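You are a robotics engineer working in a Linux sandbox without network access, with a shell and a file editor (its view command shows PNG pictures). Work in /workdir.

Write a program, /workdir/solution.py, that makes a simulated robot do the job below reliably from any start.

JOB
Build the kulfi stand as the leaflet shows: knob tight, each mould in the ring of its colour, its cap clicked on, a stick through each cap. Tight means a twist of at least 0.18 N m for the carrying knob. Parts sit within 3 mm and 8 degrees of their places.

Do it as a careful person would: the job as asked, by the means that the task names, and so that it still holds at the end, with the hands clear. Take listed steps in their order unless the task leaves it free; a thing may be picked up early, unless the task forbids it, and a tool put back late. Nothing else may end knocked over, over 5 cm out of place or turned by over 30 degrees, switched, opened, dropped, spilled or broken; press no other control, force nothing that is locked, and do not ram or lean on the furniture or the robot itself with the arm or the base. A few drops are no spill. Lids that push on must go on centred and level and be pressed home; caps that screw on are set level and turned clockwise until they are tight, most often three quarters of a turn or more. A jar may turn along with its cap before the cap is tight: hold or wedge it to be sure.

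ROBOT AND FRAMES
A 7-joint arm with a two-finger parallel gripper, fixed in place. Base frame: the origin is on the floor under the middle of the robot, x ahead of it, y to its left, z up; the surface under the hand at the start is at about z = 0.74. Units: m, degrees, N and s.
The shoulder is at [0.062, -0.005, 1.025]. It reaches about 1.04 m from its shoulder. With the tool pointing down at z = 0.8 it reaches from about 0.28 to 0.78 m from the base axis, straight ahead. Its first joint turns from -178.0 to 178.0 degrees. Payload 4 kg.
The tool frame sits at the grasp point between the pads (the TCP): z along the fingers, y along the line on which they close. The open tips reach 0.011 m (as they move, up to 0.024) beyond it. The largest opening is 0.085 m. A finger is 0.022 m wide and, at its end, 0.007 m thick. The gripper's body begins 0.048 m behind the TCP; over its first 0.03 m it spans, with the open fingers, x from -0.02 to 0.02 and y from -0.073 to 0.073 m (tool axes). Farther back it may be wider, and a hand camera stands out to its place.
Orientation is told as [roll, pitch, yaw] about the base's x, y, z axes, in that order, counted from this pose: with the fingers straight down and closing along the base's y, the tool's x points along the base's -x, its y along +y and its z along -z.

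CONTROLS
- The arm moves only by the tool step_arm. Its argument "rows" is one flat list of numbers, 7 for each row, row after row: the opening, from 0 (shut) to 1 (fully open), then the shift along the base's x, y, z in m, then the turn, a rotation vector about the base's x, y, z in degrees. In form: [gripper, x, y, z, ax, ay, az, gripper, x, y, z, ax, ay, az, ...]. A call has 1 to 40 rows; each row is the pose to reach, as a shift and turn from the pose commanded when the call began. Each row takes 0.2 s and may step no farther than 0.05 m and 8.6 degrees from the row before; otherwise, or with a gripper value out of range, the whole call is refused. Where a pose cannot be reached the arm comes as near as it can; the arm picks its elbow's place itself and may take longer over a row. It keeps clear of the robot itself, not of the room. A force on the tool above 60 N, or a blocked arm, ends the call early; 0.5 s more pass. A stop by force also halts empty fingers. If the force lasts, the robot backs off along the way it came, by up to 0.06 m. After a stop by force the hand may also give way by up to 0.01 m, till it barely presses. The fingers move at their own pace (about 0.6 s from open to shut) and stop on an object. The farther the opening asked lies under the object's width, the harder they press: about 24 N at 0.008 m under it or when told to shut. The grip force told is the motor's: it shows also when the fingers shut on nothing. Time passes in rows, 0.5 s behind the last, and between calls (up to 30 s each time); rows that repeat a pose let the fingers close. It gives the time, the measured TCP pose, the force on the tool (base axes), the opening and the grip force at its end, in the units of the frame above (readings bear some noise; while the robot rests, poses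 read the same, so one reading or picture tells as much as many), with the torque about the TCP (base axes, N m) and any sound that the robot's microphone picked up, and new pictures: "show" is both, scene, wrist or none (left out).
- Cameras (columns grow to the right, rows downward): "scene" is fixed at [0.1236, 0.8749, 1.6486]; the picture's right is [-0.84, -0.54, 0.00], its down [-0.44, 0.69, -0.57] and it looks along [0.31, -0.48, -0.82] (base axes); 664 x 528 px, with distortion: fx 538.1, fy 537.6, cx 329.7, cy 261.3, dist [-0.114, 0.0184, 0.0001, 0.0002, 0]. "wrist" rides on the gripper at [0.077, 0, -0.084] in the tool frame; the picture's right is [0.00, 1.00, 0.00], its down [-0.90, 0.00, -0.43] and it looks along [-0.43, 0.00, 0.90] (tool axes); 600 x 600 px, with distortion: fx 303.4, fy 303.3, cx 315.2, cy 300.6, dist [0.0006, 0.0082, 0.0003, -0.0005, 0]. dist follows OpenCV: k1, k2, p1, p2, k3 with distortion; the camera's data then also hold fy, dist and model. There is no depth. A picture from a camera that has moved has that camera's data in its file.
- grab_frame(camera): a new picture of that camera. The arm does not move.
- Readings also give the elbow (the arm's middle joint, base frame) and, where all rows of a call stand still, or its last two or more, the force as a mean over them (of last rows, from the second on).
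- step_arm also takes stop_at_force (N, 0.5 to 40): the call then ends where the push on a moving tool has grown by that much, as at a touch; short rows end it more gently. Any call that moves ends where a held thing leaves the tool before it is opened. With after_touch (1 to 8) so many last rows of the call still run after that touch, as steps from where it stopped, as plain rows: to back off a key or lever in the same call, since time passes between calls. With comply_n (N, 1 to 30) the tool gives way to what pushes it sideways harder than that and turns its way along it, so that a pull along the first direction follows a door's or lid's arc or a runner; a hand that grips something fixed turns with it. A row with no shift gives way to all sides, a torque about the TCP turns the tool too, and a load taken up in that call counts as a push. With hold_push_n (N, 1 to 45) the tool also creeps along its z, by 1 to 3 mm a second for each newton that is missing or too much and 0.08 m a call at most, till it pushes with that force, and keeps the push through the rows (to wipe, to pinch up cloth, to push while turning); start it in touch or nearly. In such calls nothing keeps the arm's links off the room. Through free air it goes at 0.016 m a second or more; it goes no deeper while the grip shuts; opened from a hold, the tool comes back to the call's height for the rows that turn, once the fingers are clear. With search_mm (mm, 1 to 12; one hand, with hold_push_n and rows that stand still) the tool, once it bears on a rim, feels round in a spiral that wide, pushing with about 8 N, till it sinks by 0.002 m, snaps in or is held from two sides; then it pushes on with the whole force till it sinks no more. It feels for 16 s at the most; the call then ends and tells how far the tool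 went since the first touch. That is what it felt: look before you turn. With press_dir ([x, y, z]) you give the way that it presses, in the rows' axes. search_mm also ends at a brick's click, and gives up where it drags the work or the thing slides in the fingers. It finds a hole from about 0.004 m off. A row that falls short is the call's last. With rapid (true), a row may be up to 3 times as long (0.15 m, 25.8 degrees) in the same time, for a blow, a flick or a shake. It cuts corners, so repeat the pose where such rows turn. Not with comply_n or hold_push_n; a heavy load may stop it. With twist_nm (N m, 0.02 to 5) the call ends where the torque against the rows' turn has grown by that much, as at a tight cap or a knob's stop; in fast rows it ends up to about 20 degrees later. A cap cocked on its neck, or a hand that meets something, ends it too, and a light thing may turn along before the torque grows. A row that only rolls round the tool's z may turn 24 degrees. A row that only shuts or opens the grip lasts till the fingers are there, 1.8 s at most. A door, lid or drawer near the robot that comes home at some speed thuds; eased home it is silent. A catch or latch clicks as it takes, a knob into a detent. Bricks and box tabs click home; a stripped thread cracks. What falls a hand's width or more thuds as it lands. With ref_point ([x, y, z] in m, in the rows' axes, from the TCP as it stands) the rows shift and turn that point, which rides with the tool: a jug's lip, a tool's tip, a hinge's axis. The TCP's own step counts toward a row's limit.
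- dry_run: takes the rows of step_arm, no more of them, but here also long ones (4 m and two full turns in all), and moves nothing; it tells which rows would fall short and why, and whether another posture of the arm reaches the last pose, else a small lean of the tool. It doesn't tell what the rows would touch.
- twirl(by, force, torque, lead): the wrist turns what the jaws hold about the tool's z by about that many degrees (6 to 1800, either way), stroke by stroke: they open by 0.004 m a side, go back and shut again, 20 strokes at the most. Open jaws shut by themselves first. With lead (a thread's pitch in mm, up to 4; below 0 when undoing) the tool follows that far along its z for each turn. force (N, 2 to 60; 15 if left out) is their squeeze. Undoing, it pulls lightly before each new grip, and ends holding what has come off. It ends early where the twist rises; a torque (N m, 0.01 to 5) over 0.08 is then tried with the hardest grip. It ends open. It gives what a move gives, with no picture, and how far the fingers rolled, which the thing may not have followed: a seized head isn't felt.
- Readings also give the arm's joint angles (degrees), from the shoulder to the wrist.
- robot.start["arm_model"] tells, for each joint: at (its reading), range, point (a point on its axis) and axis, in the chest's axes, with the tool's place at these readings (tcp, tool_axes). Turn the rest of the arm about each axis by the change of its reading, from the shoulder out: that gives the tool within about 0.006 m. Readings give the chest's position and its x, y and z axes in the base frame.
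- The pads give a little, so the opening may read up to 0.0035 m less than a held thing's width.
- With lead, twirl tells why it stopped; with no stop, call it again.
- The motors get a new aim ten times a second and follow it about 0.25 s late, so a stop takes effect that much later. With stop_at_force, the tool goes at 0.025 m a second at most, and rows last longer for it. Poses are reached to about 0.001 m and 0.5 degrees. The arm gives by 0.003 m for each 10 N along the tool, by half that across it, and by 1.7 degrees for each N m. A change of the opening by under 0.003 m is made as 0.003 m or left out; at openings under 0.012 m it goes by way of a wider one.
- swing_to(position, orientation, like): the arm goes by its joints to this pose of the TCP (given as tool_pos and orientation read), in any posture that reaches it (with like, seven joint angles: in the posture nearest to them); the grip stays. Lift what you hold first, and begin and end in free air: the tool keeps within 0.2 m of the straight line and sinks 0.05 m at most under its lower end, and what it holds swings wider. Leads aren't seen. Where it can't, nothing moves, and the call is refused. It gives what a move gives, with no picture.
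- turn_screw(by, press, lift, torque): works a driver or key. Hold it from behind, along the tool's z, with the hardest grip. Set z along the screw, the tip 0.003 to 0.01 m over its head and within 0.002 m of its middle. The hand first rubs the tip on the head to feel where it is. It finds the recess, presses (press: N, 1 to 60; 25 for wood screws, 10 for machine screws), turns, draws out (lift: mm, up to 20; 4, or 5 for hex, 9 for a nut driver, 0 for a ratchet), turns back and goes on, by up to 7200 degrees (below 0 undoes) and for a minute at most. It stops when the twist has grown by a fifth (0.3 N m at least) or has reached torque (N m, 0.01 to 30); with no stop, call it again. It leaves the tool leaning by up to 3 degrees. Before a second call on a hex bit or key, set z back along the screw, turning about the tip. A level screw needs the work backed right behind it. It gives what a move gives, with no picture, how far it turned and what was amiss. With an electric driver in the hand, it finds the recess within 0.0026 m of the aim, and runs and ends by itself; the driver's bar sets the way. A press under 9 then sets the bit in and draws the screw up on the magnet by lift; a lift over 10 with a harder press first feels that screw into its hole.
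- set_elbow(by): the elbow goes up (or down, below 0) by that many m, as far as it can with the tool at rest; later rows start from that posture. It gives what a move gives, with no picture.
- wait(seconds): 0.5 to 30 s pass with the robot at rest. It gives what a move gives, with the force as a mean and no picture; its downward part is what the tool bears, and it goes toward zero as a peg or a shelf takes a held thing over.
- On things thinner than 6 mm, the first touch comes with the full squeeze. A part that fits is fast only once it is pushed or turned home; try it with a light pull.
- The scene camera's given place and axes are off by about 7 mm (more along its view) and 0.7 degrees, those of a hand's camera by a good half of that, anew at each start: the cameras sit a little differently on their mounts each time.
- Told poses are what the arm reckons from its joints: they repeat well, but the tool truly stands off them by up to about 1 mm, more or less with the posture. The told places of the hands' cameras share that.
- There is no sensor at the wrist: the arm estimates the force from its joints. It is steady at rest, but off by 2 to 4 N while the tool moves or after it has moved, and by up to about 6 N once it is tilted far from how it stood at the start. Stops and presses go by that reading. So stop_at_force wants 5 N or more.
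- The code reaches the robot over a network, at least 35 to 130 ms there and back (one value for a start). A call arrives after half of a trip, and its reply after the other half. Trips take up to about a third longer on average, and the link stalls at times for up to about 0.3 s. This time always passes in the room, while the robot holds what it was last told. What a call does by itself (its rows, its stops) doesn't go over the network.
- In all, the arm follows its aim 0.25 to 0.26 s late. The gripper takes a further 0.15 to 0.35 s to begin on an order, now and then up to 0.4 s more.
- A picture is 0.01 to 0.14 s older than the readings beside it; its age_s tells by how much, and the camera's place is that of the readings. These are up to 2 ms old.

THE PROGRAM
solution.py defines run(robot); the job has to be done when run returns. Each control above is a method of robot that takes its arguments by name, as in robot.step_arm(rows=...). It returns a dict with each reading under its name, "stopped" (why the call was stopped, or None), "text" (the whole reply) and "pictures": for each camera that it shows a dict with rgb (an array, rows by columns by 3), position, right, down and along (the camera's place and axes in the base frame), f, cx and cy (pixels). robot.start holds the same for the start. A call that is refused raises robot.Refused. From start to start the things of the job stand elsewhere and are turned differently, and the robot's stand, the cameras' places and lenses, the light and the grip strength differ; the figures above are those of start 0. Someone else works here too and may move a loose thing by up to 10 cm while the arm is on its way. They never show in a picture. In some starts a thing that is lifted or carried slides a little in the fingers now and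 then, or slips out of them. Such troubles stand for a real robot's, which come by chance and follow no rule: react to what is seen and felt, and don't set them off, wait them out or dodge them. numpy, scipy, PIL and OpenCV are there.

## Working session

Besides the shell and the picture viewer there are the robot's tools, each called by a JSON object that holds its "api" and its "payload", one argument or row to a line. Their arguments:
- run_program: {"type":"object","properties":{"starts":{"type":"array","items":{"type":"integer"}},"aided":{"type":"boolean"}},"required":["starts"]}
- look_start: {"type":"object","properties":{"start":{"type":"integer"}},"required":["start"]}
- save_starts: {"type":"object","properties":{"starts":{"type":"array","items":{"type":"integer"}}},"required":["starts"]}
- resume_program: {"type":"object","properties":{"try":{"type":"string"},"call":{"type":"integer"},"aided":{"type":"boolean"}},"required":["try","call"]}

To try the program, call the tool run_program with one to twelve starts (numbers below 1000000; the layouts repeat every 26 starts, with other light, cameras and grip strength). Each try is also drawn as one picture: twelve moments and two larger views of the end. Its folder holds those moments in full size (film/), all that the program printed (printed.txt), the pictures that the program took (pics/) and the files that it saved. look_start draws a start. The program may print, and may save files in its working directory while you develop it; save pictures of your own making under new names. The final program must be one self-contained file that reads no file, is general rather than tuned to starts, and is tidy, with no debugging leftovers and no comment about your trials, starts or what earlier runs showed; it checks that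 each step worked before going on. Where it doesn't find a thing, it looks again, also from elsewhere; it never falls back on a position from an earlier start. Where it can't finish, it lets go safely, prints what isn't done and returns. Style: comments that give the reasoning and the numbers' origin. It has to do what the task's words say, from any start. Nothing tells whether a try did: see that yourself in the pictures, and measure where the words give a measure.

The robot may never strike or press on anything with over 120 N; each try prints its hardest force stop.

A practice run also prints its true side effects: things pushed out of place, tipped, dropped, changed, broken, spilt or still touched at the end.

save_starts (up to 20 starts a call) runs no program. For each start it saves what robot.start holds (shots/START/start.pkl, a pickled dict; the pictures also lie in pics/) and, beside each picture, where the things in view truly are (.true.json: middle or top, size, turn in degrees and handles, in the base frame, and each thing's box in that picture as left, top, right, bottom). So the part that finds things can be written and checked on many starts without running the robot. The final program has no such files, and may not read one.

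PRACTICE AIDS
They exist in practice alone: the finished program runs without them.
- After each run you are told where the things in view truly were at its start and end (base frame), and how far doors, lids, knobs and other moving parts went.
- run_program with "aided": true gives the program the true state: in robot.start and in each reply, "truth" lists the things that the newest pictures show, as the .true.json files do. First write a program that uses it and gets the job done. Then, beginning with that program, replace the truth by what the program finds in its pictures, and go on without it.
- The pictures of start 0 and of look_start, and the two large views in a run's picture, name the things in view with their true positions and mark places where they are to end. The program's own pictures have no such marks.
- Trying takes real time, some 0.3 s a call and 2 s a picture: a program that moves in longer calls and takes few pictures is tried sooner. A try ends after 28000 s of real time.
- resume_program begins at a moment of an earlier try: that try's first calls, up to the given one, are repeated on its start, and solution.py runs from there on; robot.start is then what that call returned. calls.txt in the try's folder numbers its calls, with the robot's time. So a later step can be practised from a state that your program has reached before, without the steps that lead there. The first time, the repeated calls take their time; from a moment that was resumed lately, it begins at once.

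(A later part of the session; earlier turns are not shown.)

```bash
cd /workdir; cat src/90_build*
```

```text
# ---------------------------------------------------------------- handling a part

TOUCH = 7.0  # N; the force reading is off by up to 4 N while the arm moves
NUDGE = 12.0  # N; gets a part past the rubbing of a close fit
SQUEEZE = 10 * MM  # the opening asked lies this far under a part's width; the full force comes at 8 mm


class Handler(Scout):
    """Picks parts up, keeps track of them in the fingers and sets them down."""

    def __init__(self, robot):
        super().__init__(robot)
        self.grip_width = None
        self.gripped = None  # the held part's pose when it was taken, or when it was last seen to have slid
        self.taken_at = None  # the tool's pose then

    def approach(self, part, tool, opening):
        """Takes two close looks on the way to a pose at the part, the last with the fingertips just above it.

        Returns that pose as it has to be after these looks, and how far above it the tool stands.
        """
        scene, views, relative = self.scene, [], inverse(part.pose) @ tool
        tips = apply(tool, hand_at(opening).corners[:2])[..., 2].min()
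        clear = min(apply(part.pose, part.shape.surface)[:, 2].max() - tips + 5 * MM, 45 * MM)
        for height in (clear + 55 * MM, clear):
            target = self.kin.drawn_in(shifted(part.pose @ relative, height * Z))
            if views:
                self.arm.line(target, 0.02)
            else:
                self.travel(target, opening)
            views.append(self.look())
            scene.close_fit(part, views)
            scene.confirm(self.view)
            if any(place is not None for place in scene.lost.values()):
                raise Setback("something has been moved")
        self.planner.note_attempt(part.pose @ relative, opening)
        return part.pose @ relative, clear

    def draw_out(self, part, tool, shift):
        """Bears on the part with the shut fingertips and draws it along: they hold it better than the table does."""
        arm = self.arm
        target, _ = self.approach(part, tool, SHUT)
        arm.line(shifted(target, -3 * MM * Z), 1.5 * MM, stop_at_force=TOUCH)
        log('at grasp', part, target)
        if arm.tool[2, 3] < target[2, 3] + 2 * MM:  # a board or the stand's foot is 4.6 mm higher than a lying stick
            pressed = shifted(arm.tool, -8 * arm.GIVE * Z)
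            arm.through([pressed, pressed, shifted(pressed, shift)], 4 * MM, stop_at_force=25)
            log('text', 'drawn', shift / MM, (arm.tool - arm.aim)[:3, 3] / MM)
        arm.ease()
        arm.rise(15 * MM)

    def take(self, part, move):
        arm, scene = self.arm, self.scene
        target, clear = self.approach(part, move.start @ move.tool, move.opening)
        if (gap(target, move.start @ move.tool)[1] > 2
                and Room(scene, [part]).of_hand(shifted(target, 2 * MM * Z), move.opening) < 0):
            raise Setback(f"the {part.name} lies otherwise than the grip was planned for")
        arm.through([shifted(target, height * Z) for height in (clear, 4 * MM, 2 * MM, 0)], 4 * MM, stop_at_force=TOUCH)
        log('at grasp', part, target)
        if gap(arm.tool, target)[0] > 3.5 * MM:
            arm.rise(clear)
            scene.lose(part)
            raise Setback(f"the fingers met something on the way to the {part.name}")
        if part.shape is STICK and part.tilt > 80:
            # The tips have to get below its middle, 2.7 mm up. The camera is too coarse for that: feel for the floor.
            arm.line(shifted(target, -5 * MM * Z), 1 * MM, stop_at_force=TOUCH)
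            arm.line(shifted(arm.tool, -0.5 * MM * Z))
        self.held = part.at(inverse(arm.tool) @ target @ inverse(move.tool))
        self.gripped, self.grip_width, self.taken_at, part.pose = self.held.pose, move.width, arm.tool, None
        self.squeeze()
        log('closed', part)

    def lift(self, part):
        arm, start = self.arm, self.arm.aim
        most = self.scene.headroom(*self.carried(start)) / 2
        way = [self.kin.drawn_in(shifted(start, min(height * MM, most) * Z)) for height in (2, 6, 14, 26, 40)]
        if not arm.through(way, stop_at_force=10) and not arm.line(way[-1], stop_at_force=10):  # the stand weighs 13 N
            arm.line(start, stop_at_force=TOUCH)
            self.let_go(part)
            self.scene.lose(part)
            raise Setback(f"the {part.name} is caught")
        self.check_grip()
        self.planner.note_success()

    def squeeze(self):
        self.arm.grip(self.grip_width - SQUEEZE)
        self.check_grip()

    def holding(self):
        """The opening reads up to 3.5 mm less than a held part's width."""
        return self.held is not None and -3.9 * MM < self.arm.width - self.grip_width < 4 * MM

    def check_grip(self):
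        if not self.holding():
            raise Setback(f"the {self.held.name} is not in the fingers")

    def sight_held(self):
        """Measures where the part sits in the fingers. It can slide and swivel, but not leave the pads' plane."""
        view = self.look()
        self.check_grip()
        part = self.held.at(view.tool @ self.gripped)
        axes = part.pose[:3, :3] @ turn(Z, heading(part.pose[:3, :3].T @ view.tool[:3, 1]) - 90)
        spin = {DISH: 0.3, PLATE: 2}.get(part.shape, 0)  # the pads square the dish's boss
        pivot = apply(view.tool, (6 if part.shape is STICK else 15) * MM * Z)  # where the pads bear
        how = {"axes": axes, "pivot": pivot}
        if part.shape is STICK and 38 < signed_angle(-Z, self.gripped[:3, 2], -Y) < 75:
            part.pose = stick_in_gap(part, view)
            log('held', Fit(part, [view], (0, 0, 0, 0, 0, 0)))
        elif part.shape is STICK:
            for _ in range(2):  # slide and swivel each shift the other's reading a little
                part = Fit(part, [view], (0, 0.5, 0, 0.7, 0, 0), **how).part
                part.pose = shifted(part.pose, stick_slide(part, view) * part.pose[:3, 2])
                part.pose = turned_about(part.pose, pivot, turn(view.tool[:3, 1], stick_swivel(part, view, pivot)))
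            log('held', Fit(part, [view], (0, 0, 0, 0, 0, 0)))
        else:
            fit = track(part, [view], (1, 0.5, 0.4, 0.7, 1.5, spin), (3, 0.5, 4.5, 0.7, 7, 2 * spin), **how)
            if fit.support < 0.4 and not part.shape.keyed:  # a touch can swivel a round part far
                swung = max((Fit(part.at(turned_about(part.pose, pivot, turn(view.tool[:3, 1], angle))), [view],
                                 (3, 0.5, 3, 0.7, 7, 0), wide=True, **how) for angle in range(-100, 101, 20)),
                            key=lambda other: other.support * (other.seen > 0.3))
                fit = swung if swung.support > max(fit.support + 0.2, 0.5) else fit
            log('held', fit)
            part = fit.part
        self.held.pose = inverse(view.tool) @ part.pose
        distance, angle = gap(self.held.pose, self.gripped)
        if distance > 5 * MM or angle > 5:
            self.gripped = self.held.pose
        view.hidden_by = [part]
        return view

    def recheck_held(self):
        """The same on the way to a goal. After a slide the hand needs another pose, and maybe another side, there."""
        before, view = self.gripped, self.sight_held()
        if self.gripped is not before:
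            raise Setback(f"the {self.held.name} has slid in the fingers")
        return view

    def lower(self, goal, stop, slow, force=TOUCH):
        """Lowers the tool to stop above goal, slowly round the heights in slow. Returns the height that it got to."""
        heights = [self.arm.aim[2, 3] - goal[2, 3]]
        while heights[-1] > stop:  # a stop comes 0.25 s late: at 1 mm a row that adds 4 N
            step = np.clip(np.abs(heights[-1] - np.array(slow)).min() - 3 * MM, 1 * MM, 5 * MM)
            heights.append(max(heights[-1] - step, stop))
        self.arm.through([shifted(goal, height * Z) for height in heights], 5 * MM, stop_at_force=force)
        log('lowered', stop / MM, (self.arm.tool[:3, 3] - goal[:3, 3]) / MM)
        self.check_grip()
        return self.arm.tool[2, 3] - goal[2, 3]

    def let_go(self, part):
        """Opens, and draws the fingertips up past the part's top."""
        arm = self.arm
        arm.ease()
        part.pose, self.held = arm.tool @ self.held.pose, None
        arm.grip(self.grip_width + LET_GO)
        tips = apply(arm.tool, hand_at(self.grip_width).corners[:2])[..., 2].min()
        arm.rise(apply(part.pose, part.shape.surface)[:, 2].max() - tips + 25 * MM)

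    def put_down(self, part):
        """Sets the held part on free table or, failing that, where it came from."""
        rests = self.planner.rests(self.held.at(self.taken_at @ self.held.pose))
        goal = self.planner.best_goal(self.held, self.grip_width, rests, REST_RISE)
        if goal is None:
            goal = self.taken_at @ self.held.pose
        self.travel(shifted(goal @ inverse(self.held.pose), REST_RISE * Z))
        self.recheck_held()
        target = goal @ inverse(self.held.pose)
        self.arm.line(shifted(target, 15 * MM * Z))
        tipping = part.shape is CAP and 10 < part.at(goal).tilt < 90
        self.lower(target, 0 if tipping else -4 * MM, [0])
        self.let_go(part)
        part.pose = goal
        if tipping:
            self.scene.lose(part)


# ---------------------------------------------------------------- the job

TIGHT = 0.18  # N m, as the job asks
TRIES = 10  # for each part
PITCH = 1.25 * MM  # of the post's thread, M8
ENTERED = 2.3 * MM  # how far the knob or a cap has to be past its gate before it is turned or pressed


class Builder(Handler):

    def __init__(self, robot):
        super().__init__(robot)
        self.fastened = set()  # what has been pushed, pressed or screwed home
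        self.goes = 0  # how often the held part may still be offered to its seat in this grip

    def vantage(self, hover, carrier):
        """A pose near the hover from which the held part hides little of its carrier."""
        back = -unit((hover[:3, :3] @ (self.mount.true[:3, 3] - self.held.middle)) * [1, 1, 0])
        room, sights = Room(self.scene), []
        for offset in (0, 0.03, 0.06, 0.09, 0.11):
            view = copy.copy(self.view)
            tool = self.kin.drawn_in(shifted(hover, 22 * MM * Z + offset * back))
            view.told, view.width, view.maps = tool @ self.mount.told, self.grip_width, {}
            view.masked, view.hidden_by = [], self.carried(tool)
            edges = apply(carrier.pose, carrier.shape.edges(apply(inverse(carrier.pose), view.eye))[0])
            least = min(room.of_hand(tool, self.grip_width), room.of_part(self.held.shape, tool @ self.held.pose))
            if offset == 0 or least > 10 * MM:
                sights.append((offset - min(in_sight(view, edges).mean(), 0.55), tool))
        return min(sights, key=cost_of)[1]

    def beside_hole(self, hover):
        """A pose near a stick's hover, from which its tip shows against the plain top of the cap."""
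        room = Room(self.scene)
        return max((self.kin.drawn_in(shifted(hover, 12 * MM * Z + side * MM * hover[:3, 1])) for side in (-14, 14)),
                   key=lambda tool: room.of_hand(tool, self.grip_width) + room.of_part(STICK, tool @ self.held.pose))

    def insert(self, part, spin):
        """Lines the held part up over its carrier and lowers it past each gate in turn."""
        arm, scene, views, bias = self.arm, self.scene, [], np.zeros(3)
        stick, hover = part.shape is STICK, part.gates[0] + HOVER

        def goal(height=0.0, twist=0):
            seat = seat_of(part) @ spin @ pose(axes=turn(Z, twist))
            return shifted(seat @ inverse(self.held.pose), bias + height * Z)

        def sight():
            if stick:
                self.travel(self.beside_hole(goal(hover)))
            views.append(self.recheck_held())
            scene.follow_stand(views)
            if part.shape in (CAP, STICK):
                scene.follow_mould(part.carrier.carrier if stick else part.carrier, views)

        if not stick:
            self.travel(self.vantage(goal(hover), part.carrier))
            sight()
            self.travel(goal(hover))
        sight()
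        for gate, stop in zip(part.gates, [*(part.gates[1:] + 4 * MM), (-9 if stick else -5) * MM]):
            entered = {KNOB: gate - ENTERED, CAP: gate - ENTERED, STICK: 15 * MM}
            past = entered.get(part.shape, max(stop + 2.5 * MM, 4.5 * MM))  # a higher stop means that it has caught
            lowest = stop + 1.5 * MM if stick else -np.inf  # a stick that meets no bottom is not in the mould
            for way in (0, -1, 1):
                target = goal(0, 3 * way * part.shape.keyed)
                if stick:  # its tip is least certain along the camera's sight
                    target = shifted(target, 2 * MM * way * cross(target[:3, 1], -Z))
                if any(lowest < self.lower(target, stop, [gate, 0], force) < past for force in (TOUCH, NUDGE)):
                    break
                if not stick:  # which would only swivel
                    arm.stay(3, hold_push_n=8, search_mm=4, press_dir=[0, 0, -1])
                    felt = (arm.tool - target)[:3, 3] * [1, 1, 0]
                    log('searched', felt / MM, (arm.tool - target)[2, 3] / MM)
                    arm.ease()
                    if self.lower(shifted(target, felt), stop, [gate, 0]) < past:
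                        bias += felt
                        break
                arm.rise(goal(gate + 5 * MM)[2, 3] - arm.aim[2, 3])
                views.clear()
                sight()
            else:
                self.goes -= 2
                if part.shape in (CAP, STICK):
                    self.inspect()
                raise Setback(f"the {part.name} does not go in")

    def tighten(self, part):
        """Screws the knob down in strokes about the post's axis, to which the hand may be slanted. Returns its twist.

        The torque reading wanders by 0.15 N m while the arm moves, so a stop by it proves nothing. What counts is its
        drop as the fingers open after a stroke: under 0.1 N m for a loose knob, scattered by 0.1 N m for a firm one.
        The pads slip, or the stand turns along, before the thread comes to harm.
        """
        arm, room, start = self.arm, Room(self.scene), self.arm.tool
        axis = apply(start, self.held.middle * [1, 0, 1])
        way_down = max((start @ self.held.pose - seat_of(part))[2, 3], 0)

        def tool_at(angle, turned, push=0.0):
            sunk = min(turned / 360 * PITCH, way_down) + push * arm.GIVE
            return shifted(turned_about(start, axis, turn(Z, angle)), -sunk * Z)

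        def free(angle):
            return (self.kin.margin(tool_at(angle, 0)) > -3
                    and room.of_hand(tool_at(angle, np.inf), self.grip_width + LET_GO) > 3 * MM)

        end, begin = ([0, *itertools.takewhile(free, range(step, 41 * step, step))][-1] for step in (-8, 8))
        angle, turned, twists = 0, 0, []
        while begin - end >= 32 and turned < 360 * (way_down / PITCH + 3) and len(twists) < 10:
            if angle - end < (8 if twists else 32):
                arm.grip(self.grip_width + LET_GO)
                arm.through([tool_at(back, turned) for back in range(angle, begin + 1, 8)], swing=8.2)
                angle = begin
            self.squeeze()
            if not twists:  # while it is loose, as far as the wrist goes
                stroke = range(angle, end, -8)
                arm.through([tool_at(on, turned + angle - on, 2) for on in stroke], swing=8.2, twist_nm=0.2)
                reached = min(stroke, key=lambda on: gap(tool_at(on, 0), arm.tool)[1])
                angle, turned = reached, turned + angle - reached
            # A slow last bit; the push holds the stand against turning along.
            arm.through([tool_at(on, turned, 4) for on in (angle, angle - 8, angle - 8)], swing=3)
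            angle, turned, wound = angle - 8, turned + 8, arm.torque[2]
            arm.grip(self.grip_width + LET_GO)
            twists.append(wound - arm.torque[2])
            log('text', 'stroke', turned, angle, round(twists[-1], 2))
            arm.line(tool_at(angle, turned))
            if np.mean(twists) < 0.1:
                twists.clear()
            if len(twists) >= 4 and np.mean(twists[-4:]) > TIGHT + 0.05:
                return np.mean(twists[-4:])
        return np.mean(twists[2:]) if len(twists) >= 8 else 0.0

    def press(self, clicks):
        """Presses a cap down, 4 N harder each time, until there is one more click. Returns whether it is home.

        A push fit takes 45 N at most, so one that bears more in silence had clicked before, or is seen to sit askew.
        """
        arm, start = self.arm, self.arm.tool
        for _ in range(16):
            if arm.clicks > clicks or arm.force[2] > 48:
                break
            drift = (arm.tool - start)[:3, 3] * [1, 1, 0]  # the loaded arm yields outwards, which would tip the mould
            if not arm.line(shifted(arm.aim, -4 * arm.GIVE * Z - drift), 1.5 * MM):
                break
        log('text', 'pressed', (self.arm.tool - self.arm.aim)[:3, 3] / MM)
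        return arm.clicks > clicks or arm.force[2] > 48

    def straighten(self, cap):
        """Stands a tipped mould upright in its ring again by its cap, turned as far as gives the hand room."""
        scene, now = self.scene, self.arm.tool @ self.held.pose
        sticks = [part for part in scene.loose() if part.carrier is cap and norm(part.middle - now[:3, 3]) < 10 * MM]
        cap.carrier.pose = seat_of(cap.carrier)
        for stick in sticks:
            stick.pose = seat_of(cap) @ stick.seat
        seats = [(gap(seat, now)[1] / 10, seat) for _, seat in self.planner.seats(cap)]
        seat = self.planner.best_goal(self.held, self.grip_width, seats, 5 * MM)
        if seat is not None:
            target = seat @ inverse(self.held.pose)
            if self.arm.line(shifted(target, 5 * MM * Z), 2 * MM, swing=3, stop_at_force=NUDGE):
                self.lower(target, -5 * MM, [0])
        self.let_go(cap)
        cap.pose = seat_of(cap)
        scene.built += [cap, *sticks]
        self.inspect()

    def advance(self, part):
        """Brings the part one move nearer to being in its place."""
        scene, planner, clicks = self.scene, self.planner, self.arm.clicks
        if self.held is None:
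            move, final = planner.next_move(part)
            log('move', part, move, final)
            tipped = part in self.fastened and part.carrier.tilt > 5
            stray = not (part.shape.keyed or stands_in_holder(part) or is_set_on(part) or tipped)
            way_out = move.cost > HOPELESS and stray and part in scene.checked and planner.way_out(part)
            if way_out:
                self.draw_out(part, *way_out)
            if way_out or move is NO_MOVE:
                scene.lose(part)
                raise Setback(f"there was no way to grip the {part.name}")
            started = part.shape in (KNOB, CAP) and is_set_on(part)  # lifting it might lift what it is on
            self.take(part, move)
            if tipped:
                self.straighten(part)
                return
            if started:
                self.finish(part, np.eye(4), clicks)
                return
            self.lift(part)
            self.goes = 5 * final
        else:
            self.sight_held()
        self.goes -= 1
        seat = None
        if self.goes >= 0 and part.carrier in scene.built:
            seat = planner.best_goal(self.held, self.grip_width, planner.seats(part), part.gates[0] + HOVER)
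        if seat is None:
            self.put_down(part)
            return
        spin = inverse(seat_of(part)) @ seat
        self.insert(part, spin)
        self.finish(part, spin, clicks)

    def finish(self, part, spin, clicks):
        """Fastens a part that has been set on, lets it go and looks at it."""
        scene = self.scene
        if part.shape is KNOB and (twist := self.tighten(part)) > TIGHT:
            print(f"The knob is tightened to {twist:.2f} N m.")
            self.fastened.add(part)
        elif part.shape is CAP and self.press(clicks):
            self.fastened.add(part)
        self.let_go(part)
        part.pose = seat_of(part) @ spin
        views = [self.look()]
        scene.follow_stand(views, [part])
        if part.shape is CAP and part in self.fastened:  # the press has also squared the mould in its ring
            part.carrier.pose = seat_of(part.carrier)
            part.pose = seat_of(part)
            scene.follow_mould(part.carrier, views, [part])
        scene.check_placed(part, views)

    def in_place(self, part):
        return (part.pose is not None and part.carrier in self.scene.built and off_seat(part) < 3 * MM and part.tilt < 8
                and (part in self.fastened or part.shape not in (KNOB, CAP)))

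    def recover(self, part):
        """After a setback: a part that is no longer gripped as planned is let go, and counts as lost."""
        if self.held is not None:
            self.arm.grip(self.grip_width - SQUEEZE)
            if not self.holding():
                self.grip_width = max(self.grip_width, self.arm.width)
                self.let_go(part)
                self.scene.lose(part)

    def part_in_hand(self):
        return next(part for part in self.scene.parts if part.name == self.held.name)

    def next_part(self, tries, most):
        """The part in the hand, or else the leaflet's next; of a kind, far places come first, while there is room."""
        scene = self.scene
        if self.held is not None:
            return self.part_in_hand() if tries[self.part_in_hand()] < most + 4 else None
        ready = [part for before, part in zip(scene.parts, scene.parts[1:])
                 if part not in scene.built and tries[part] < most
                 and (before if part.carrier is scene.stand else part.carrier) in scene.built]
        return max((part for part in ready if part.shape is ready[0].shape),
                   key=lambda part: self.kin.radius(seat_of(part)[:3, 3]) + 0.01 * bool(tries[part]) - tries[part] // 4,
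                   default=None)

    def assemble(self, most):
        scene, tries = self.scene, collections.Counter()
        while part := self.next_part(tries, most):
            tries[part] += 1
            try:
                self.look_around(part)
                if part in scene.lost:
                    tries[part] += 3
                elif not self.in_place(part):
                    self.advance(part)
                if self.in_place(part) and part not in scene.built:
                    scene.built.append(part)
                    scene.checked.clear()
            except Setback as setback:
                log('SETBACK', str(setback))
                print(f"Setback with the {part.name}: {setback}.")
                self.recover(part)

    def inspect(self):
        """Looks at the work from all sides, for a touch can tip a mould in its ring or catch a stick."""
        scene = self.scene
        views = self.circle(scene.stand.middle, 0.07 * (self.held is None))[0]
        scene.follow_stand(views)
        for part in [part for part in scene.built if part.shape in (MOULD, CAP, STICK)]:
            scene.built.remove(part)
            if part.shape is MOULD:
                scene.follow_mould(part, views, tipped=True)
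            elif part.shape is STICK:
                part.pose = part.carrier.pose @ part.seat
                scene.check_placed(part, views)
            if self.in_place(part) or any(cap.carrier is part for cap in self.fastened):  # it is righted by its cap
                scene.built.append(part)

    def build(self):
        self.find_area()
        self.survey()
        self.look_around(self.scene.stand)
        log('surveyed')
        self.assemble(TRIES)
        log('final look')
        self.inspect()
        self.assemble(TRIES // 2)

    def stand_back(self):
        """Sets down anything that is still held, and takes the hand away from the work."""
        if self.held is not None:
            part = self.part_in_hand()
            try:
                self.put_down(part)
            except Setback:
                self.recover(part)
            if self.held is not None:
                self.arm.rise(TABLE_Z - self.arm.aim[2, 3], 3 * MM, stop_at_force=TOUCH)
                self.let_go(part)
        self.travel(self.rest_pose())


def run(robot):
    builder = Builder(robot)
    for step in (builder.build, builder.stand_back):
        try:
            step()
        except Exception as trouble:  # whatever it is, the hand still has to let go and come away
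            log('exc')
            print(f"Stopped: {trouble!r}.")
    undone = [part.name for part in builder.scene.parts if part not in builder.scene.built]
    print(f"Not done: {', '.join(undone)}." if undone else "The kulfi stand is built.")
```

```bash
cd /workdir; cat src/80_look.py src/65_scene.py
```

```text
# ---------------------------------------------------------------- going about and looking

# Viewpoints 0.3 m above the work area: the camera's place (x, y), what it looks at (x, y) and the hand's roll.
# The rolls differ so that calibration can tell the mount's error from the parts' places.
TOUR = (((-0.12, -0.46), (0.05, -0.42), -60), ((-0.12, -0.26), (0.05, -0.22), 60), ((-0.12, -0.06), (0.05, -0.04), -70),
        ((-0.12, 0.14), (0.05, 0.12), 75), ((-0.14, 0.36), (0.0, 0.32), -60), ((0.08, 0.33), (-0.02, 0.33), 0),
        ((0.08, 0.1), (0.01, 0.1), -60), ((0.08, -0.1), (0.01, -0.12), 60), ((0.08, -0.28), (0.01, -0.29), 0),
        ((0.08, -0.46), (0.01, -0.44), -40))
OUTER_TOUR = (*(((0.1, y), (0.25, y), 0) for y in (-0.25, -0.4, -0.55)), ((0.0, -0.6), (0.0, -0.62), 0),
              *(((-0.22, y), (-0.28, y), 0) for y in (-0.6, -0.4, -0.2, 0.0, 0.2, 0.4, 0.55)),
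              ((-0.05, 0.55), (0.05, 0.55), 0), ((0.02, 0.42), (0.15, 0.5), 0))
CIRCLE = tuple((eye, (0, 0), 0) for eye in ((-0.11, -0.1), (0.02, -0.05), (0.02, 0.05), (-0.11, 0.1)))


class Scout:
    """Takes the hand from place to place past all that is known, and keeps the scene up to date."""

    def __init__(self, robot):
        self.arm, self.mount, self.scene = Arm(robot), Mount(), Scene()
        self.kin = self.arm.kin
        self.planner = Planner(self.scene, self.kin)
        self.held = None  # the part in the fingers, with its pose in the tool's frame
        self.view = View(robot.start["pictures"]["wrist"], self.mount, self.arm.width)
        self.mount.note(self.arm.tool, self.view.told)

    def look(self):
        self.arm.stay(show="wrist")  # one row at rest outlasts the picture's age
        self.view = View(self.arm.reply["pictures"]["wrist"], self.mount, round(self.arm.width, 3))
        self.mount.note(self.arm.tool, self.view.told)
        return self.view

    def carried(self, tool):
        return [] if self.held is None else [self.held.at(tool @ self.held.pose)]

    def travel(self, target, opening=None):
        """Goes to a pose; any new opening is made once the hand has come up."""
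        room, width = Room(self.scene), round(self.arm.width, 3)

        def room_at(tool, leaving=False):
            return min([room.of_hand(tool, width if leaving else opening or width)]
                       + [room.of_part(part.shape, part.pose) for part in self.carried(tool)])

        up, onward = self.planner.route(self.arm.tool, target, room_at)
        if gap(self.arm.tool, up[-1])[0] < 2 * MM or self.arm.through(up):
            self.arm.opening = opening or self.arm.opening
            self.arm.through(onward)
        distance, angle = gap(self.arm.tool, target)
        if distance > 1.6 * MM or angle > 0.9:  # in free air the arm does better, so aim has lost track
            log('aim off', distance / MM, angle)
            self.arm.aim = self.arm.tool
        if distance > 8 * MM or angle > 4:
            raise Setback(f"the arm stopped short ({self.arm.reply['stopped']})")

    def viewpoint(self, eye, target, roll):
        """The tool's pose for a picture of target from as near to eye, and as nearly so rolled, as the arm can."""
        clear_middle = unit([-0.17 if self.held is None else 0.15, 0, 1])  # of what the hand leaves of the picture
        azimuth = self.kin.azimuth(eye)
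        for out, share in sorted(itertools.product(np.arange(-0.45, 0.3, 0.01), (1, 0.8, 0.6, 0.3, 0)),
                                 key=lambda choice: abs(choice[0]) - 0.1 * choice[1]):
            place, axes = eye + out * towards(azimuth), tool_axes(azimuth + share * roll)
            axes = shortest_turn(axes @ clear_middle, unit(target - place)) @ axes
            tool = pose(place - axes @ self.mount.true[:3, 3], axes)
            if self.kin.margin(tool) > 2 and abs(self.kin.joints(tool)[4]) < 80:
                return tool
        return None

    def tour(self, frame, stops):
        views, room = [], Room(self.scene)
        height, opening = (0.3, Arm.FULL_OPENING) if self.held is None else (0.33 + self.held.shape.height, None)
        for eye, target, roll in stops:
            tool = self.viewpoint(apply(frame, [*eye, height]), apply(frame, [*target, 0]), roll)
            if tool is not None and room.of_hand(tool, Arm.FULL_OPENING) >= FAR:
                self.travel(tool, opening)
                views.append(self.look())
                self.view.masked = self.carried(self.view.tool)
        return views

    def rest_pose(self):
        """Fingers down, in front of the boards and well above the finished stand."""
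        return self.kin.from_polar([self.kin.azimuth(self.arm.tool[:3, 3]), 0.48, TABLE_Z + 0.29, 0, 0, 0, 0])

    def find_area(self):
        """Takes up the arm's working posture and finds the boards, by looking round if the fixed camera misses one."""
        self.arm.swing(self.rest_pose())
        area = work_area([View(self.arm.robot.start["pictures"]["scene"])], self.kin)
        if area is None or not 0.3 < area.half[1] < 0.45:  # together the boards span 0.75 m
            views = self.tour(pose([*self.kin.shoulder[:2], TABLE_Z + 0.1]),
                              [(0.5 * towards(way)[:2], 0.58 * towards(way)[:2], 0) for way in range(-120, 121, 24)])
            self.mount.grey = table_grey(views)
            area = work_area(views, self.kin)
        if area is None:
            raise Setback("the boards with the parts were not found")
        self.scene.area = area

    def survey(self):
        """The first look at everything, which also calibrates the camera."""
        scene = self.scene
        views = self.tour(scene.area.frame, TOUR)
        calibrate_by_hand(views)
        self.mount.grey = table_grey(views)
        scene.area = work_area(views, self.kin) or scene.area
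        large = [part for part in scene.parts if part.shape in (STAND, DISH, PLATE, MOULD)]
        scene.locate(large, views, scene.area.grown(0.2))
        calibrate_by_parts(views, scene.others())
        scene.locate([part for part in scene.parts if part.pose is None or part in large], views, scene.area.grown(0.2))
        scene.map_ground(views)
        self.search()
        scene.first_views = views
        for view in views:
            view.maps.clear()

    def search(self):
        """Looks all over the table for the parts that are lost, and checks the others."""
        scene, views = self.scene, []
        for stops in (TOUR, OUTER_TOUR):
            if scene.lost:
                views += self.tour(scene.area.frame, stops)
                scene.update(views, scene.area.grown(0.3))
                scene.map_ground(views)

    def circle(self, place, height=0.0):
        """Views of a place on the table, or that high above it, from four sides; and the region that they cover."""
        frame = pose([*place[:2], TABLE_Z + height], turn(Z, self.kin.azimuth(place)))
        return self.tour(frame, CIRCLE), Region(frame, (0.16, 0.16))

    def look_around(self, wanted):
        """Looks for the lost parts near where they were, and everywhere if the wanted one or the stand is not there."""
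        scene = self.scene
        for part, place in list(scene.lost.items()):
            if part in scene.lost and place is not None:
                log('around', part.name)
                scene.lost[part] = None
                scene.update(*self.circle(place))
                wanted = part if part in scene.lost else wanted
        if wanted in scene.lost or scene.stand in scene.lost:
            self.search()
        if scene.stand in scene.lost:
            raise Setback("the stand was not found")
# ---------------------------------------------------------------- what is known of the scene

class Scene:
    """Where the parts were last seen. A loose part's pose is None while it is held or lost."""

    def __init__(self):
        self.parts = parts_of_the_job()
        self.stand = self.parts[0]
        self.built = [self.stand]  # the parts that are in their places
        self.lost = dict.fromkeys(self.parts)  # the parts to be looked for, each with where to look first, or None
        self.checked = set()  # those that were seen from several sides just now
        self.holders, self.first_views = [], []
        self.area = self.ground = None

    def others(self, *without):
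        names = [part.name for part in without]
        return [part for part in self.parts + self.holders if part.pose is not None and part.name not in names]

    def loose(self):
        return self.others(*self.built, *self.holders)

    def top_disc(self):
        return [part for part in self.built if part.shape.keyed][-1]

    def headroom(self, part):
        """How far a part that has got under the stand's plate can rise."""
        disc = self.top_disc()
        points = apply(inverse(disc.pose) @ part.pose, part.shape.surface)
        top = points[norm(points[:, :2]) < disc.shape.radius + 3 * MM, 2].max(initial=-np.inf)
        return -top if top < 0 else np.inf

    def move_built(self, motion, newly_in=()):
        """Moves the stand with all that is in it, as far as a thing can move that stays flat on the table."""
        moved = motion @ self.stand.pose
        motion = pose([*moved[:2, 3], TABLE_Z], turn(Z, heading(moved[:3, 0]))) @ inverse(self.stand.pose)
        for part in (*self.built, *newly_in):
            part.pose = motion @ part.pose

    def lose(self, part):
        self.lost[part] = part.middle
        if part not in self.built:
            part.pose = None

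    def locate(self, wanted, views, region, fallen=False):
        """Looks for parts in the views, the plainest first, since what is found rules out places for the rest.

        With fallen, they may also lie on the stand, and sticks and spacer on their sides.
        """
        for part in sorted(wanted, key=lambda part: [part.shape is shape for shape in (SPACER, STICK, STAND)]):
            others = [other for other in self.others(part) if not (part.shape is STICK and other.shape is HOLDER)]
            if part is self.stand and len(self.built) > 1:
                top = self.top_disc()
                frame = find(top, views, region, self.others(*self.built), axes=[Z], highest=top.pose[2, 3] + 0.015)
                if frame is not None:
                    self.move_built(frame @ inverse(top.pose))
            else:
                axes = [Z] if part.shape in (STICK, SPACER) and not fallen else None
                frame = find(part, views, region, others, axes=axes, before=self.first_views)
                if frame is None and fallen and part.carrier in self.built:
                    frame = find_on_carrier(part, views, others)
                    if frame is None and part.shape is not STICK:
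                        frame = find(part, views, region, others, highest=TABLE_Z + 0.1)
                part.pose = None if frame is None else self.grounded(part.at(frame), views)
                if frame is not None and part is self.stand:
                    self.move_built(np.eye(4))
            if frame is None:
                self.lost.setdefault(part)
                continue
            self.lost.pop(part, None)
            self.checked.add(part)
            if stands_in_holder(part):
                self.holders = [holder_of(part)] + [holder for holder in self.holders
                                                    if norm(holder.middle - holder_of(part).middle) > 15 * MM]

    def map_ground(self, views):
        self.ground = Ground(views, self.area.grown((0.27, 0.3)), self.others())
        if len(self.holders) == 4:
            self.ground.boards = np.vstack([self.ground.boards, sockets_beside(self.holders, self.area.frame[:3, 0])])

    def grounded(self, part, views):
        """Where a fit has come out below the table or a board, it is made again with the part resting on that."""
        points = apply(part.pose, part.shape.surface)
        sunk = ((TABLE_Z if self.ground is None else self.ground.floor[self.ground.cell(points)]) - points[:, 2]).max()
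        if sunk < 1 * MM:
            return part.pose
        raised, spin = part.at(shifted(part.pose, sunk * Z)), part.shape.keyed or 45 < part.tilt < 135
        log('grounded', part.name, sunk / MM)
        return track(raised, showing(raised, views) or views, (2, 2, 0, 0, 0, 2 * spin), (4, 4, 0, 0, 0, 3 * spin),
                     self.others(part)).pose

    def update(self, views, region):
        """Checks the loose parts that the views show well, and looks for all that are lost."""
        for part in self.loose():
            near, others = showing(part, views), self.others(part)
            fit = settle(part, near, others) if len(near) > 1 else None
            if fit is not None and holds_up(fit, near, others):
                part.pose = self.grounded(fit.part, views)
                self.checked.add(part)
            elif fit is not None and fit.seen > 1.7 and region.holds(part.middle):
                log('gone', fit, paint_share(fit.part, near, others), part.name)
                self.lose(part)
        self.locate(self.lost, views, region, fallen=True)

    def confirm(self, view):
        """Gives up the loose parts that a view should show plainly, and does not."""
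        for part in self.loose():
            if part not in self.checked and norm(part.middle - view.eye) < 0.3 and showing(part, [view]):
                others = self.others(part)
                match = Match.of_part(part, view, 4, others)
                if match.share > 0.7:
                    log('confirm', part, match.support(2.5).mean(), paint_share(part, [view], others))
                    if match.support(2.5).mean() + 0.5 * paint_share(part, [view], others) < 0.55:
                        self.lose(part)

    def close_fit(self, part, views):
        """Refines a loose part's pose from close by. Height and tilt are known well from the survey's wider base."""
        others = self.others(part)
        tilt, spin = abs(wrap(part.tilt, 90)) > 0.01, part.shape.keyed or 45 < part.tilt < 135
        fit = track(part, views, (1.5, 1.5, 0.5, tilt, tilt, 2 * spin), (5, 5, 0.7, 3 * tilt, 3 * tilt, 6 * spin),
                    others)
        log('close', fit, round(paint_share(fit.part, views, others), 2))
        least = 0.2 if part.shape is STICK else 0.4  # bamboo hardly stands out against a board
        seen, support = fit.evidence(views[-1:])  # it may have been moved since the view before
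        if seen < 0.2 or support > least and paint_share(fit.part, views[-1:], others) > 0.2:
            part.pose = fit.pose
        elif part in self.checked:
            self.checked.remove(part)  # it is trusted this once
        else:
            self.lose(part)

    def follow_stand(self, views, newly_in=()):
        """Follows the stand, which any touch may shift. Its turn shows well only once the plate is on."""
        riders = [*self.built[1:], *newly_in]
        turning = any(part.shape is PLATE for part in self.built)
        fit = track(self.stand, views, (1.5, 1.5, 0.3, 0, 0, 1.5 * turning), (6, 6, 0.3, 0, 0, 10 * turning),
                    self.others(self.stand, *riders), riders=riders)
        log('stand', fit)
        seen, support = fit.evidence(views[-1:])
        if seen > 0.4 and support > 0.3:
            self.move_built(fit.motion, newly_in)
        elif seen > 0.4 and self.stand not in self.checked:
            for part in (self.stand, *newly_in):
                self.lose(part)
            raise Setback("the stand is not where it was")

    def follow_mould(self, mould, views, newly_in=(), tipped=False):
        """A mould, with any cap on it. It has 1 mm of play in its ring, and a knock can tip it by 20 degrees."""
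        riders, more = [part for part in (*self.built, *newly_in) if part.carrier is mould], 3 if tipped else 1
        fit = track(mould, views, (0.7, 0.7, 0.2, 0.7, 0.7, 0), more * np.array([1.2, 1.2, 0.5, 3, 3, 0]),
                    self.others(mould, *riders), pivot=apply(mould.pose, mould.gates[0] * Z), riders=riders)
        log('carrier', fit)
        if fit.seen > 0.2 and fit.support > 0.35 and off_seat(fit.part) < more * 3.5 * MM:
            for part in (mould, *riders):
                part.pose = fit.motion @ part.pose

    def check_placed(self, part, views):
        """Looks whether a part that was left on its seat is there, or else near it."""
        tilt, spin = 1.0 * (part.shape in (MOULD, CAP, STICK)), 1.5 * (part.shape is PLATE)
        fit = track(part, views, (0.7, 0.7, 0.3, tilt, tilt, spin), (1.2, 1.2, 4, 3, 3, spin), self.others(part))
        log('placed', fit, round(off_seat(fit.part) / MM, 1))
        if fit.support < 0.3:
            self.lose(part)
        elif tilt or off_seat(fit.part) > 3 * MM:
            part.pose = fit.pose
        else:  # the post holds it better than it can be seen
            part.pose = part.pose @ pose(axes=turn(Z, fit.change[5]))


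class Room:
    """How much room the hand, and what it holds, has among the things of the scene."""

    def __init__(self, scene, without=(), touched=None):
        things = [apply(part.pose, part.shape.surface) for part in scene.others(*without)]
        self.things, self.floor = np.vstack([np.zeros((0, 3)), *things]), np.zeros((0, 3))
        if scene.ground is not None:
            self.things, self.floor = np.vstack([self.things, scene.ground.clutter]), scene.ground.boards
        if touched is not None:  # the pads may come as near to the part they grip as to the floor
            self.floor = np.vstack([self.floor, apply(touched.pose, touched.shape.surface)])

    def of_hand(self, tool, width):
        hand, back = hand_at(width), inverse(tool)
        corners = apply(tool, hand.corners)

        def distances(points):
            return hand.distances(apply(back, points[within(points, corners.reshape(-1, 3), FAR)]))

        over_floor = np.minimum(distances(self.floor), corners[..., 2].min(1) - TABLE_Z)
        if over_floor[:2].min() < 0.2 * MM or over_floor[2:].min() < 2 * MM:
            return -MM
        return distances(self.things).min()

    def of_part(self, shape, frame):
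        points = apply(frame, shape.surface)
        near = np.vstack([cloud[within(cloud, points, FAR)] for cloud in (self.things, self.floor)])
        return min(shape.distance(apply(inverse(frame), near)).min(initial=FAR), points[:, 2].min() - TABLE_Z)
```

```bash
cd /workdir; cat src/42_parts.py src/44_hand.py src/60_ground.py; cat t60.py; cat drop.py
```

```text
# The parts' sizes in mm were measured by fitting these models to close pictures from several sides.
RING_OFFSET = 36.0  # the rings' middles lie this far along both sides of the square post
RING_PLACES = [(RING_OFFSET * x, RING_OFFSET * y) for x, y in ((1, 1), (1, -1), (-1, -1), (-1, 1))]
STAND = Shape([Solid((78, 2.5), (80, 4.4), (80, 7.4), (78, 10)), Solid((8.85, 10), (8.85, 58), square=True),
               Solid((5.9, 58), (5.9, 74.2), square=True), Solid((4.9, 74.2), (4.9, 118.2)),
               Solid((4.05, 118.2), (4.05, 132))], [mark(78, 10)])
DISH = Shape([Solid((72.9, 0), (72.9, 6.4)), Solid((13.85, 4), (13.85, 18), square=True)],
             [mark(70.25, 6.4), mark(9.6, 18, square=True)])
PLATE = Shape([Solid((79.8, 0), (79.8, 5)), Solid((12.8, 5), (12.8, 18.8))],
              [mark(6.5, 18.8, square=True)] + [mark(size, 5, at=at) for at in RING_PLACES for size in (22.5, 26.85)])
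SPACER = Shape([Solid((8.85, 0), (8.85, 42.6))],
               [mark(size, *end) for size in (5.75, 8.42) for end in ((42.6, 1), (0, -1))])
KNOB = Shape([Solid((9.5, 0), (9.5, 13)), Solid((9.5, 13), (16.3, 17), (16.3, 29), (14.05, 32))],
             [mark(4.6, 0, -1), mark(14.05, 32)])
MOULD = Shape([Solid((10.85, 0), (20.3, 43.5), (20.3, 72))], [mark(17.55, 72)])
CAP = Shape([Solid((23.45, 0), (23.75, 11.2)), Solid((7.45, 11.2), (7.45, 18.8))],
            [mark(3.1, 18.5), mark(21, 0, -1), mark(21, 8.5, -1), mark(3.1, 8.5, -1)], hollow=(21, 8.5))
STICK = Shape([Solid((2, 0), (2.7, 1), (2.7, 124), (2, 125))])
HOLDER = Shape([Solid((8.7, 0), (8.7, 26.5))])  # the wooden socket that a stick waits in
COLOURS = ("blue", "green", "yellow", "red")  # the plate's rings, in the order of RING_PLACES


class Part:
    """A thing of the job. Seen from any side, each of its paints lies within paint_gap of its middle."""

    def __init__(self, name, shape, paints=("edge",), paint_gap=11 * MM):
        self.name, self.shape, self.paints, self.paint_gap = name, shape, paints, paint_gap
        self.pose = self.carrier = self.seat = self.gates = None

    def on(self, carrier, height, gates, at=(0, 0)):
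        """Its place in the carrier's frame, in mm. Gates are the heights where it has to get past an edge."""
        self.carrier, self.seat = carrier, pose(np.array([*at, height]) * MM)
        self.gates = (np.array(gates) - height) * MM
        return self

    @property
    def middle(self):
        return apply(self.pose, self.shape.middle)

    @property
    def tilt(self):
        return angle_between(self.pose[:3, 2], Z)

    @property
    def plain(self):
        """Whether it is of one colour all over."""
        return len(self.paints) == 1 and self.paints[0] != "edge"

    def at(self, frame):
        other = copy.copy(self)
        other.pose = frame
        return other


def seat_of(part):
    """Where the part belongs, given where its carrier is: plumb under the carrier's edge that it meets first."""
    seat = part.carrier.pose @ part.seat
    return turned_about(seat, apply(seat, part.gates[0] * Z), shortest_turn(seat[:3, 2], Z))


def off_seat(part):
    """How far the part's middle is from its place on its carrier."""
    return norm(part.middle - apply(part.carrier.pose @ part.seat, part.shape.middle))


def is_set_on(part):
    """Whether the part sits upright over its seat and is past its first gate."""
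    offset = part.pose[:3, 3] - seat_of(part)[:3, 3]
    return norm(offset[:2]) < 5 * MM and -5 * MM < offset[2] < part.gates[0] - 1.5 * MM and part.tilt < 8


def stands_in_holder(part):
    return part.shape is STICK and part.tilt < 10 and part.pose[2, 3] < BOARD_Z + HOLDER.height + 5 * MM


def holder_of(stick):
    return Part("holder", HOLDER).at(pose([*apply(stick.pose, 13 * MM * Z)[:2], BOARD_Z]))


def sockets_beside(holders, away):
    """Points on top of the four low rings and the peg that share a board with the holders. Wood on wood, they show
    too faintly to be searched for; their places (mm from the holders' middle) and sizes have 1.5 mm to spare."""
    places = np.array([holder.pose[:3, 3] for holder in holders])
    across = cross(np.linalg.svd(places - places.mean(0))[2][0], Z)
    loops = [loop(size * MM, 9 * MM, False, (185 * MM, (52.5 - 70 * n) * MM)) for n in range(4) for size in (12.5, 19)]
    loops += [loop(6.5 * MM, height * MM, False, (0, -97.5 * MM)) for height in (8, 16)]
    board = pose(places.mean(0), turn(Z, heading(across * (across @ away))))
    return apply(board, np.vstack([points for points, _ in loops]))


def parts_of_the_job():
    """In the leaflet's order."""
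    stand = Part("stand", STAND)
    dish = Part("drip dish", DISH, ("slate",), 13 * MM).on(stand, 10, (132, 58))
    plate = Part("holder plate", PLATE, COLOURS, 36 * MM).on(stand, 58, (132, 118.2, 74.2))
    spacer = Part("spacer tube", SPACER).on(stand, 76.8, (132, 118.2))
    knob = Part("knob", KNOB, ("black",), 1 * MM).on(stand, 119.4, (132,))
    moulds = [Part(f"{colour} mould", MOULD, (colour,), 1 * MM).on(plate, -44, (5, -36), at)
              for colour, at in zip(COLOURS, RING_PLACES)]
    caps = [Part(f"{colour} cap", CAP, (colour,), 1 * MM).on(mould, 64, (72,))
            for colour, mould in zip(COLOURS, moulds)]
    sticks = [Part(f"stick for the {cap.name}", STICK, ("edge", "wood"), 4 * MM).on(cap, -61, (19.2,)) for cap in caps]
    return [stand, dish, plate, spacer, knob, *moulds, *caps, *sticks]
# ---------------------------------------------------------------- the hand

FAR = 20 * MM  # room that is ample


def link_end(width):
    """A finger swings on a 57.5 mm link; this is the link's run along the tool's y and z."""
    out = width / 2 - 5.65 * MM
    return np.array([out, np.sqrt((57.5 * MM) ** 2 - out ** 2)])


def fingertip(width):
    """How far the tips reach beyond the TCP: 11 mm when open, 24 mm when nearly shut."""
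    return link_end(width)[1] - 33 * MM


class Hand:
    """The gripper at one opening, with camera and wrist, as boxes with rounded edges in the tool's frame."""

    def __init__(self, width):
        self.boxes = []
        half, tip = width / 2 / MM, fingertip(width) / MM
        self.tips = np.array([[0, half + 3.6, tip], [0, -half - 3.6, tip]]) * MM
        pivot = np.array([13.2, -77.5])
        knuckle = pivot + link_end(width) / MM
        swing = heading(link_end(width)) - heading(link_end(0.0853))
        crank = [30.6, -83.5] + 31.7 * towards(swing - 6.8)[:2]
        for a, b, half_x, half_y in (((half + 3.6, tip - 37.5), (half + 3.6, tip), 11, 3.6),  # pad
                                     ((half + 9, tip - 38), (half + 5.5, tip - 5), 8, 4.5),  # its back
                                     ((half + 9, tip - 36), (half + 30, tip - 52), 13.5, 8),  # finger joint
                                     (pivot, knuckle + 6 * unit(knuckle - pivot), 19.5, 6.5),  # inner link
                                     (crank + [0, -6], (half + 25.5, tip - 51), 13.5, 7)):  # outer link
            for side in (1, -1):
                self.add_bar([0, side * a[0], a[1]], [0, side * b[0], b[1]], half_x, half_y, rounding=3)
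        self.fingers = len(self.boxes)
        self.add_bar([0, 0, -48], [0, 0, -70], 16, 22, rounding=3)  # palm
        self.add_bar([0, 0, -66], [0, 0, -90], 31, 40, rounding=5)  # its shoulders
        self.add_bar([0, 0, -66], [0, 0, -180], 38, 43, rounding=25)  # gripper's body
        self.add_bar([0, 0, -120], [0, 0, -360], 47, 47, rounding=45)  # wrist
        self.add_bar([77, 0, -83], [91, 0, -112], 18, 18, rounding=4)  # camera, with room for its mount's error
        self.add_bar([30, 0, -122], [85, 0, -100], 9, 12)  # its bracket
        self.add_bar([30, 0, -157], [82, 0, -157], 24, 50, rounding=12)  # housing above the camera
        self.add_bar([-30, 0, -127], [-63, 0, -127], 22, 20)  # plug opposite
        signs = np.array(list(itertools.product((-1, 1), repeat=3)))
        self.corners = np.array([apply(frame, signs * (half - 0.3 * rounding)) for frame, half, rounding in self.boxes])

    def add_bar(self, a, b, half_x, half_y, rounding=0):
        a, b = np.array(a) * MM, np.array(b) * MM
        along = unit(b - a)
        x = X if a[0] == b[0] else cross(Y, along)
        frame = pose((a + b) / 2, np.array([x, cross(along, x), along]).T)
        self.boxes.append((frame, np.array([half_x * MM, half_y * MM, norm(b - a) / 2]), rounding * MM))

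    def distances(self, points):
        """For each box, its distance from the nearest of the points: below zero if one is inside, FAR at most."""
        result = np.full(len(self.boxes), FAR)
        points = points[within(points, self.corners.reshape(-1, 3), FAR)]
        for index, (frame, half, rounding) in enumerate(self.boxes if len(points) else ()):
            near = points[within(points, self.corners[index], FAR + 0.3 * rounding)]
            if len(near):
                over = np.abs((near - frame[:3, 3]) @ frame[:3, :3]) - (half - rounding)
                result[index] = (norm(np.maximum(over, 0)) + np.minimum(over.max(1), 0)).min() - rounding
        return np.minimum(result, FAR)


def within(points, corners, margin):
    return ((points > corners.min(0) - margin) & (points < corners.max(0) + margin)).all(1)


@functools.lru_cache(64)
def hand_at(width):
    return Hand(width)
# ---------------------------------------------------------------- the table and what else is on it

CELL = 5 * MM


def seen_as(views, points, mask_of, parts=()):
    """For each point, how many views show it within the mask, and how many show it at all."""
    hits, counts = np.zeros(len(points)), np.zeros(len(points))
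    for view in views:
        free = blanked(open_sight(view), view, parts)
        cell = cells(view.rgb, view.project(points))
        hits += free[cell] * mask_of(view)[cell]
        counts += free[cell]
    return hits, counts


def wooden(view):
    return paint_gaps(view, "wood") < 0


@cached
def bare(view):
    """Where the table shows. It is some 4 % greener than the leaflet, the steel and the floor."""
    red, green, blue = np.moveaxis(cv2.GaussianBlur(balanced(view), (0, 0), 2.5), 2, 0)
    mask = (np.abs(green - 0.7 * red - 0.3 * blue) < 0.025 * green) & (np.abs(red - blue) < 0.07 * green)
    return cv2.morphologyEx(np.uint8(mask), cv2.MORPH_OPEN, np.ones((7, 7), np.uint8)) > 0


def patches(mask, least):
    """The cells, as (column, row), of each patch in the mask that is larger than least square metres."""
    labels, count = ndimage.label(ndimage.binary_opening(mask, np.ones((5, 5))))
    found = [np.argwhere(labels.T == label + 1).astype(np.int32) for label in range(count)]
    return [patch for patch in found if len(patch) * CELL ** 2 > least]


def board_cells(views, grid, parts=()):
    """The cells of a level grid that lie on a board: a rectangle of wood within the table's outline."""
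    def mostly(mask_of, share):
        hits, counts = seen_as(views, grid.reshape(-1, 3), mask_of, parts)
        return (hits > share * counts).reshape(grid.shape[:2])

    table, boards = patches(mostly(bare, 0.3), 0.05), np.zeros(grid.shape[:2], np.uint8)
    for patch in patches(ndimage.binary_closing(mostly(wooden, 0.45), iterations=2), 0.005) if table else ():
        if cv2.pointPolygonTest(cv2.convexHull(np.vstack(table)), patch.mean(0), True) * CELL > 0.03:
            cv2.fillConvexPoly(boards, np.round(cv2.boxPoints(cv2.minAreaRect(patch))).astype(np.int32), 1)
    return boards > 0


def work_area(views, kin):
    """The rectangle round the two boards, its x pointing away from the robot; None if no board shows."""
    grid = Region(pose([*kin.shoulder[:2], TABLE_Z]), (1.05, 1.05)).grid(CELL, BOARD_Z)
    boards = grid[board_cells(views, grid) & (norm(grid[..., :2] - kin.shoulder[:2]) > 0.28)]
    if not len(boards):
        return None
    middle, sides, angle = cv2.minAreaRect(boards[:, :2].astype(np.float32))
    away = kin.azimuth(middle) + wrap(angle + 90 * (sides[0] > sides[1]) - kin.azimuth(middle), 180)
    return Region(pose([*middle, TABLE_Z], turn(Z, away)), np.sort(sides) / 2)


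class Ground:
    """Heights of all that is not a part of the job: bare table, boards, and clutter such as leaflet and cloth."""

    STEEPEST = 1.45  # the leaflet leans back at 53 degrees

    def __init__(self, views, region, parts):
        self.region = region
        grid = region.grid(CELL, TABLE_Z)
        size = grid.shape[:2]
        table, shown = (count.reshape(size) for count in seen_as(views, grid.reshape(-1, 3), bare, parts))
        boards = board_cells(views, region.grid(CELL, BOARD_Z), parts)
        self.bare = (table > 0.15 * shown) & ~boards
        self.floor = np.where(ndimage.binary_erosion(boards, iterations=3), BOARD_Z, TABLE_Z)  # where that is certain

        # Clutter rises from its near edge, up to the lowest line of sight that passes over it on to the table.
        clutter = ndimage.binary_opening((shown > 0) & ~self.bare & ~boards & ~self.under(parts), np.ones((5, 5)))
        clutter = ndimage.binary_closing(clutter, np.ones((7, 7))) & (np.cumsum(self.bare, axis=0) > 10)
        row = np.indices(size)[0]
        rise = (self.STEEPEST * CELL * (row - 0.5 - np.maximum.accumulate(row * ~clutter)))[clutter]
        for height in np.arange(0.30, 0.015, -0.01):
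            passed, _ = seen_as(views, grid[clutter] + height * Z, bare)
            rise = np.where((passed > 0) | (height == 0.30), np.minimum(rise, height), rise)
        grid[boards, 2] = BOARD_Z
        grid[clutter, 2] += rise
        self.grid, self.boards, self.clutter = grid, grid[boards], grid[clutter]

    def cell(self, point):
        index = np.round((apply(inverse(self.region.frame), point)[..., :2] + self.region.half) / CELL).astype(int)
        return tuple(np.moveaxis(np.clip(index, 0, np.array(self.bare.shape) - 1), -1, 0))

    def under(self, parts):
        covered = np.zeros_like(self.bare)
        for part in parts:
            covered[self.cell(apply(part.pose, part.shape.surface))] = True
        return covered
"""python t60.py RUN kinds n seed: parts lying against the stand's foot (or anywhere near): steps until a grip."""
from rv import *
import time
R=Run(sys.argv[1]); rng=np.random.default_rng(int(sys.argv[4])); mode=sys.argv[5] if len(sys.argv)>5 else 'foot'
for kind in sys.argv[2].split(','):
    nb={'spacer':3,'knob':4,'mould':7,'cap':11,'stick':15}[kind]
    n=[v['n'] for v in R.d['views'] if len(v['built'])==nb and v['n']>=1000][0]; out=[]; t0=time.time()
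    for k in range(int(sys.argv[3])):
        S=R.scene(n); P=Planner(S,R.K); p=[q for q in S.parts if q not in S.built and kind in q.name][0]; p.pose=None; sh=p.shape
        az=R.K.azimuth(S.stand.middle); a=(k+rng.uniform(-.3,.3))*360/int(sys.argv[3]); room=Room(S); room.floor=room.floor[:0]
        tilt={'mould':77.6,'knob':68,'cap':rng.choice([0,160])}.get(kind,90)
        for tr in range(200):
            if mode=='foot': way=az+a+rng.choice([90,-90])+rng.normal(0,8); r0=0.08; c=S.stand.middle
            else: way=rng.uniform(0,360); r0=0; c=apply(S.area.frame,[rng.uniform(-.2,.18),rng.uniform(-.35,.2),0])
            ax=turn(Z,way)@turn(Y,tilt); ok=False
            for r in np.arange(r0,r0+0.045,0.001):
                T=pose((c+r*towards(az+a))*[1,1,0]-ax@sh.middle,ax); pts=apply(T,sh.surface)
                fl=np.where(abs(S.ground.grid[S.ground.cell(pts)][:,2]-BOARD_Z)<1e-6,BOARD_Z,TABLE_Z); T=shifted(T,(fl-pts[:,2]).max()*Z)
                if sh.distance(apply(inverse(T),room.things)).min()>0: ok=True; break
            if ok and (fl.max()==TABLE_Z or (fl>TABLE_Z).mean()>.6): break
            a+=rng.normal(0,4)
        p.pose=T; s=''
        for step in range(6):
            mv,final=P.next_move(p); w=mv.cost>HOPELESS and P.way_out(p)
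            if w:
                P.note_attempt(w[0],SHUT); sft=w[1]; acr=unit(cross(p.pose[:3,2],Z)) if 45<p.tilt<135 else 0*Z
                p.pose=shifted(p.pose,sft-0.5*(sft@acr)*acr); s+='d%d'%round(norm(sft)*100)
            else:
                s+='X' if mv is NO_MOVE else ('F' if final else 'R')+'%d'%mv.cost+('/%d'%(angle_between(mv.tool[:3,2],-Z)*np.sign(mv.tool[2,0])) if kind=='stick' else ''); break
        else: s+='X'
        out.append(f'{a%360:.0f}:{s}' if mode=='foot' else f'{k}:{s}')
    print(kind,'fail',sum('X' in o for o in out),' '.join(out),'%.0fs'%(time.time()-t0),flush=True)
_RNG = np.random.default_rng(); _DROPPED = {}
_follow = Arm.follow
def _f(self, poses, **o):
    h = B.held
    if h is not None and not o and len(poses) > 12 and h.name not in _DROPPED and gap(poses[0], poses[-1])[0] > .1:
        _DROPPED[h.name] = _RNG.random() < {STICK: .7, CAP: .35, MOULD: .25, KNOB: .3, SPACER: .4}.get(h.shape, 0)
        if _DROPPED[h.name]:
            k = int(_RNG.integers(1, min(len(poses) - 6, 16)))
            _follow(self, poses[:k]); keep = self.opening; self.opening = B.grip_width + .012; _follow(self, poses[k:k + 4]); self.opening = keep
            _p('   DROP', h.name, self.tool[:3, 3]); self.aim = self.tool
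            raise Setback('dev drop')
    return _follow(self, poses, **o)
Arm.follow = _f
```

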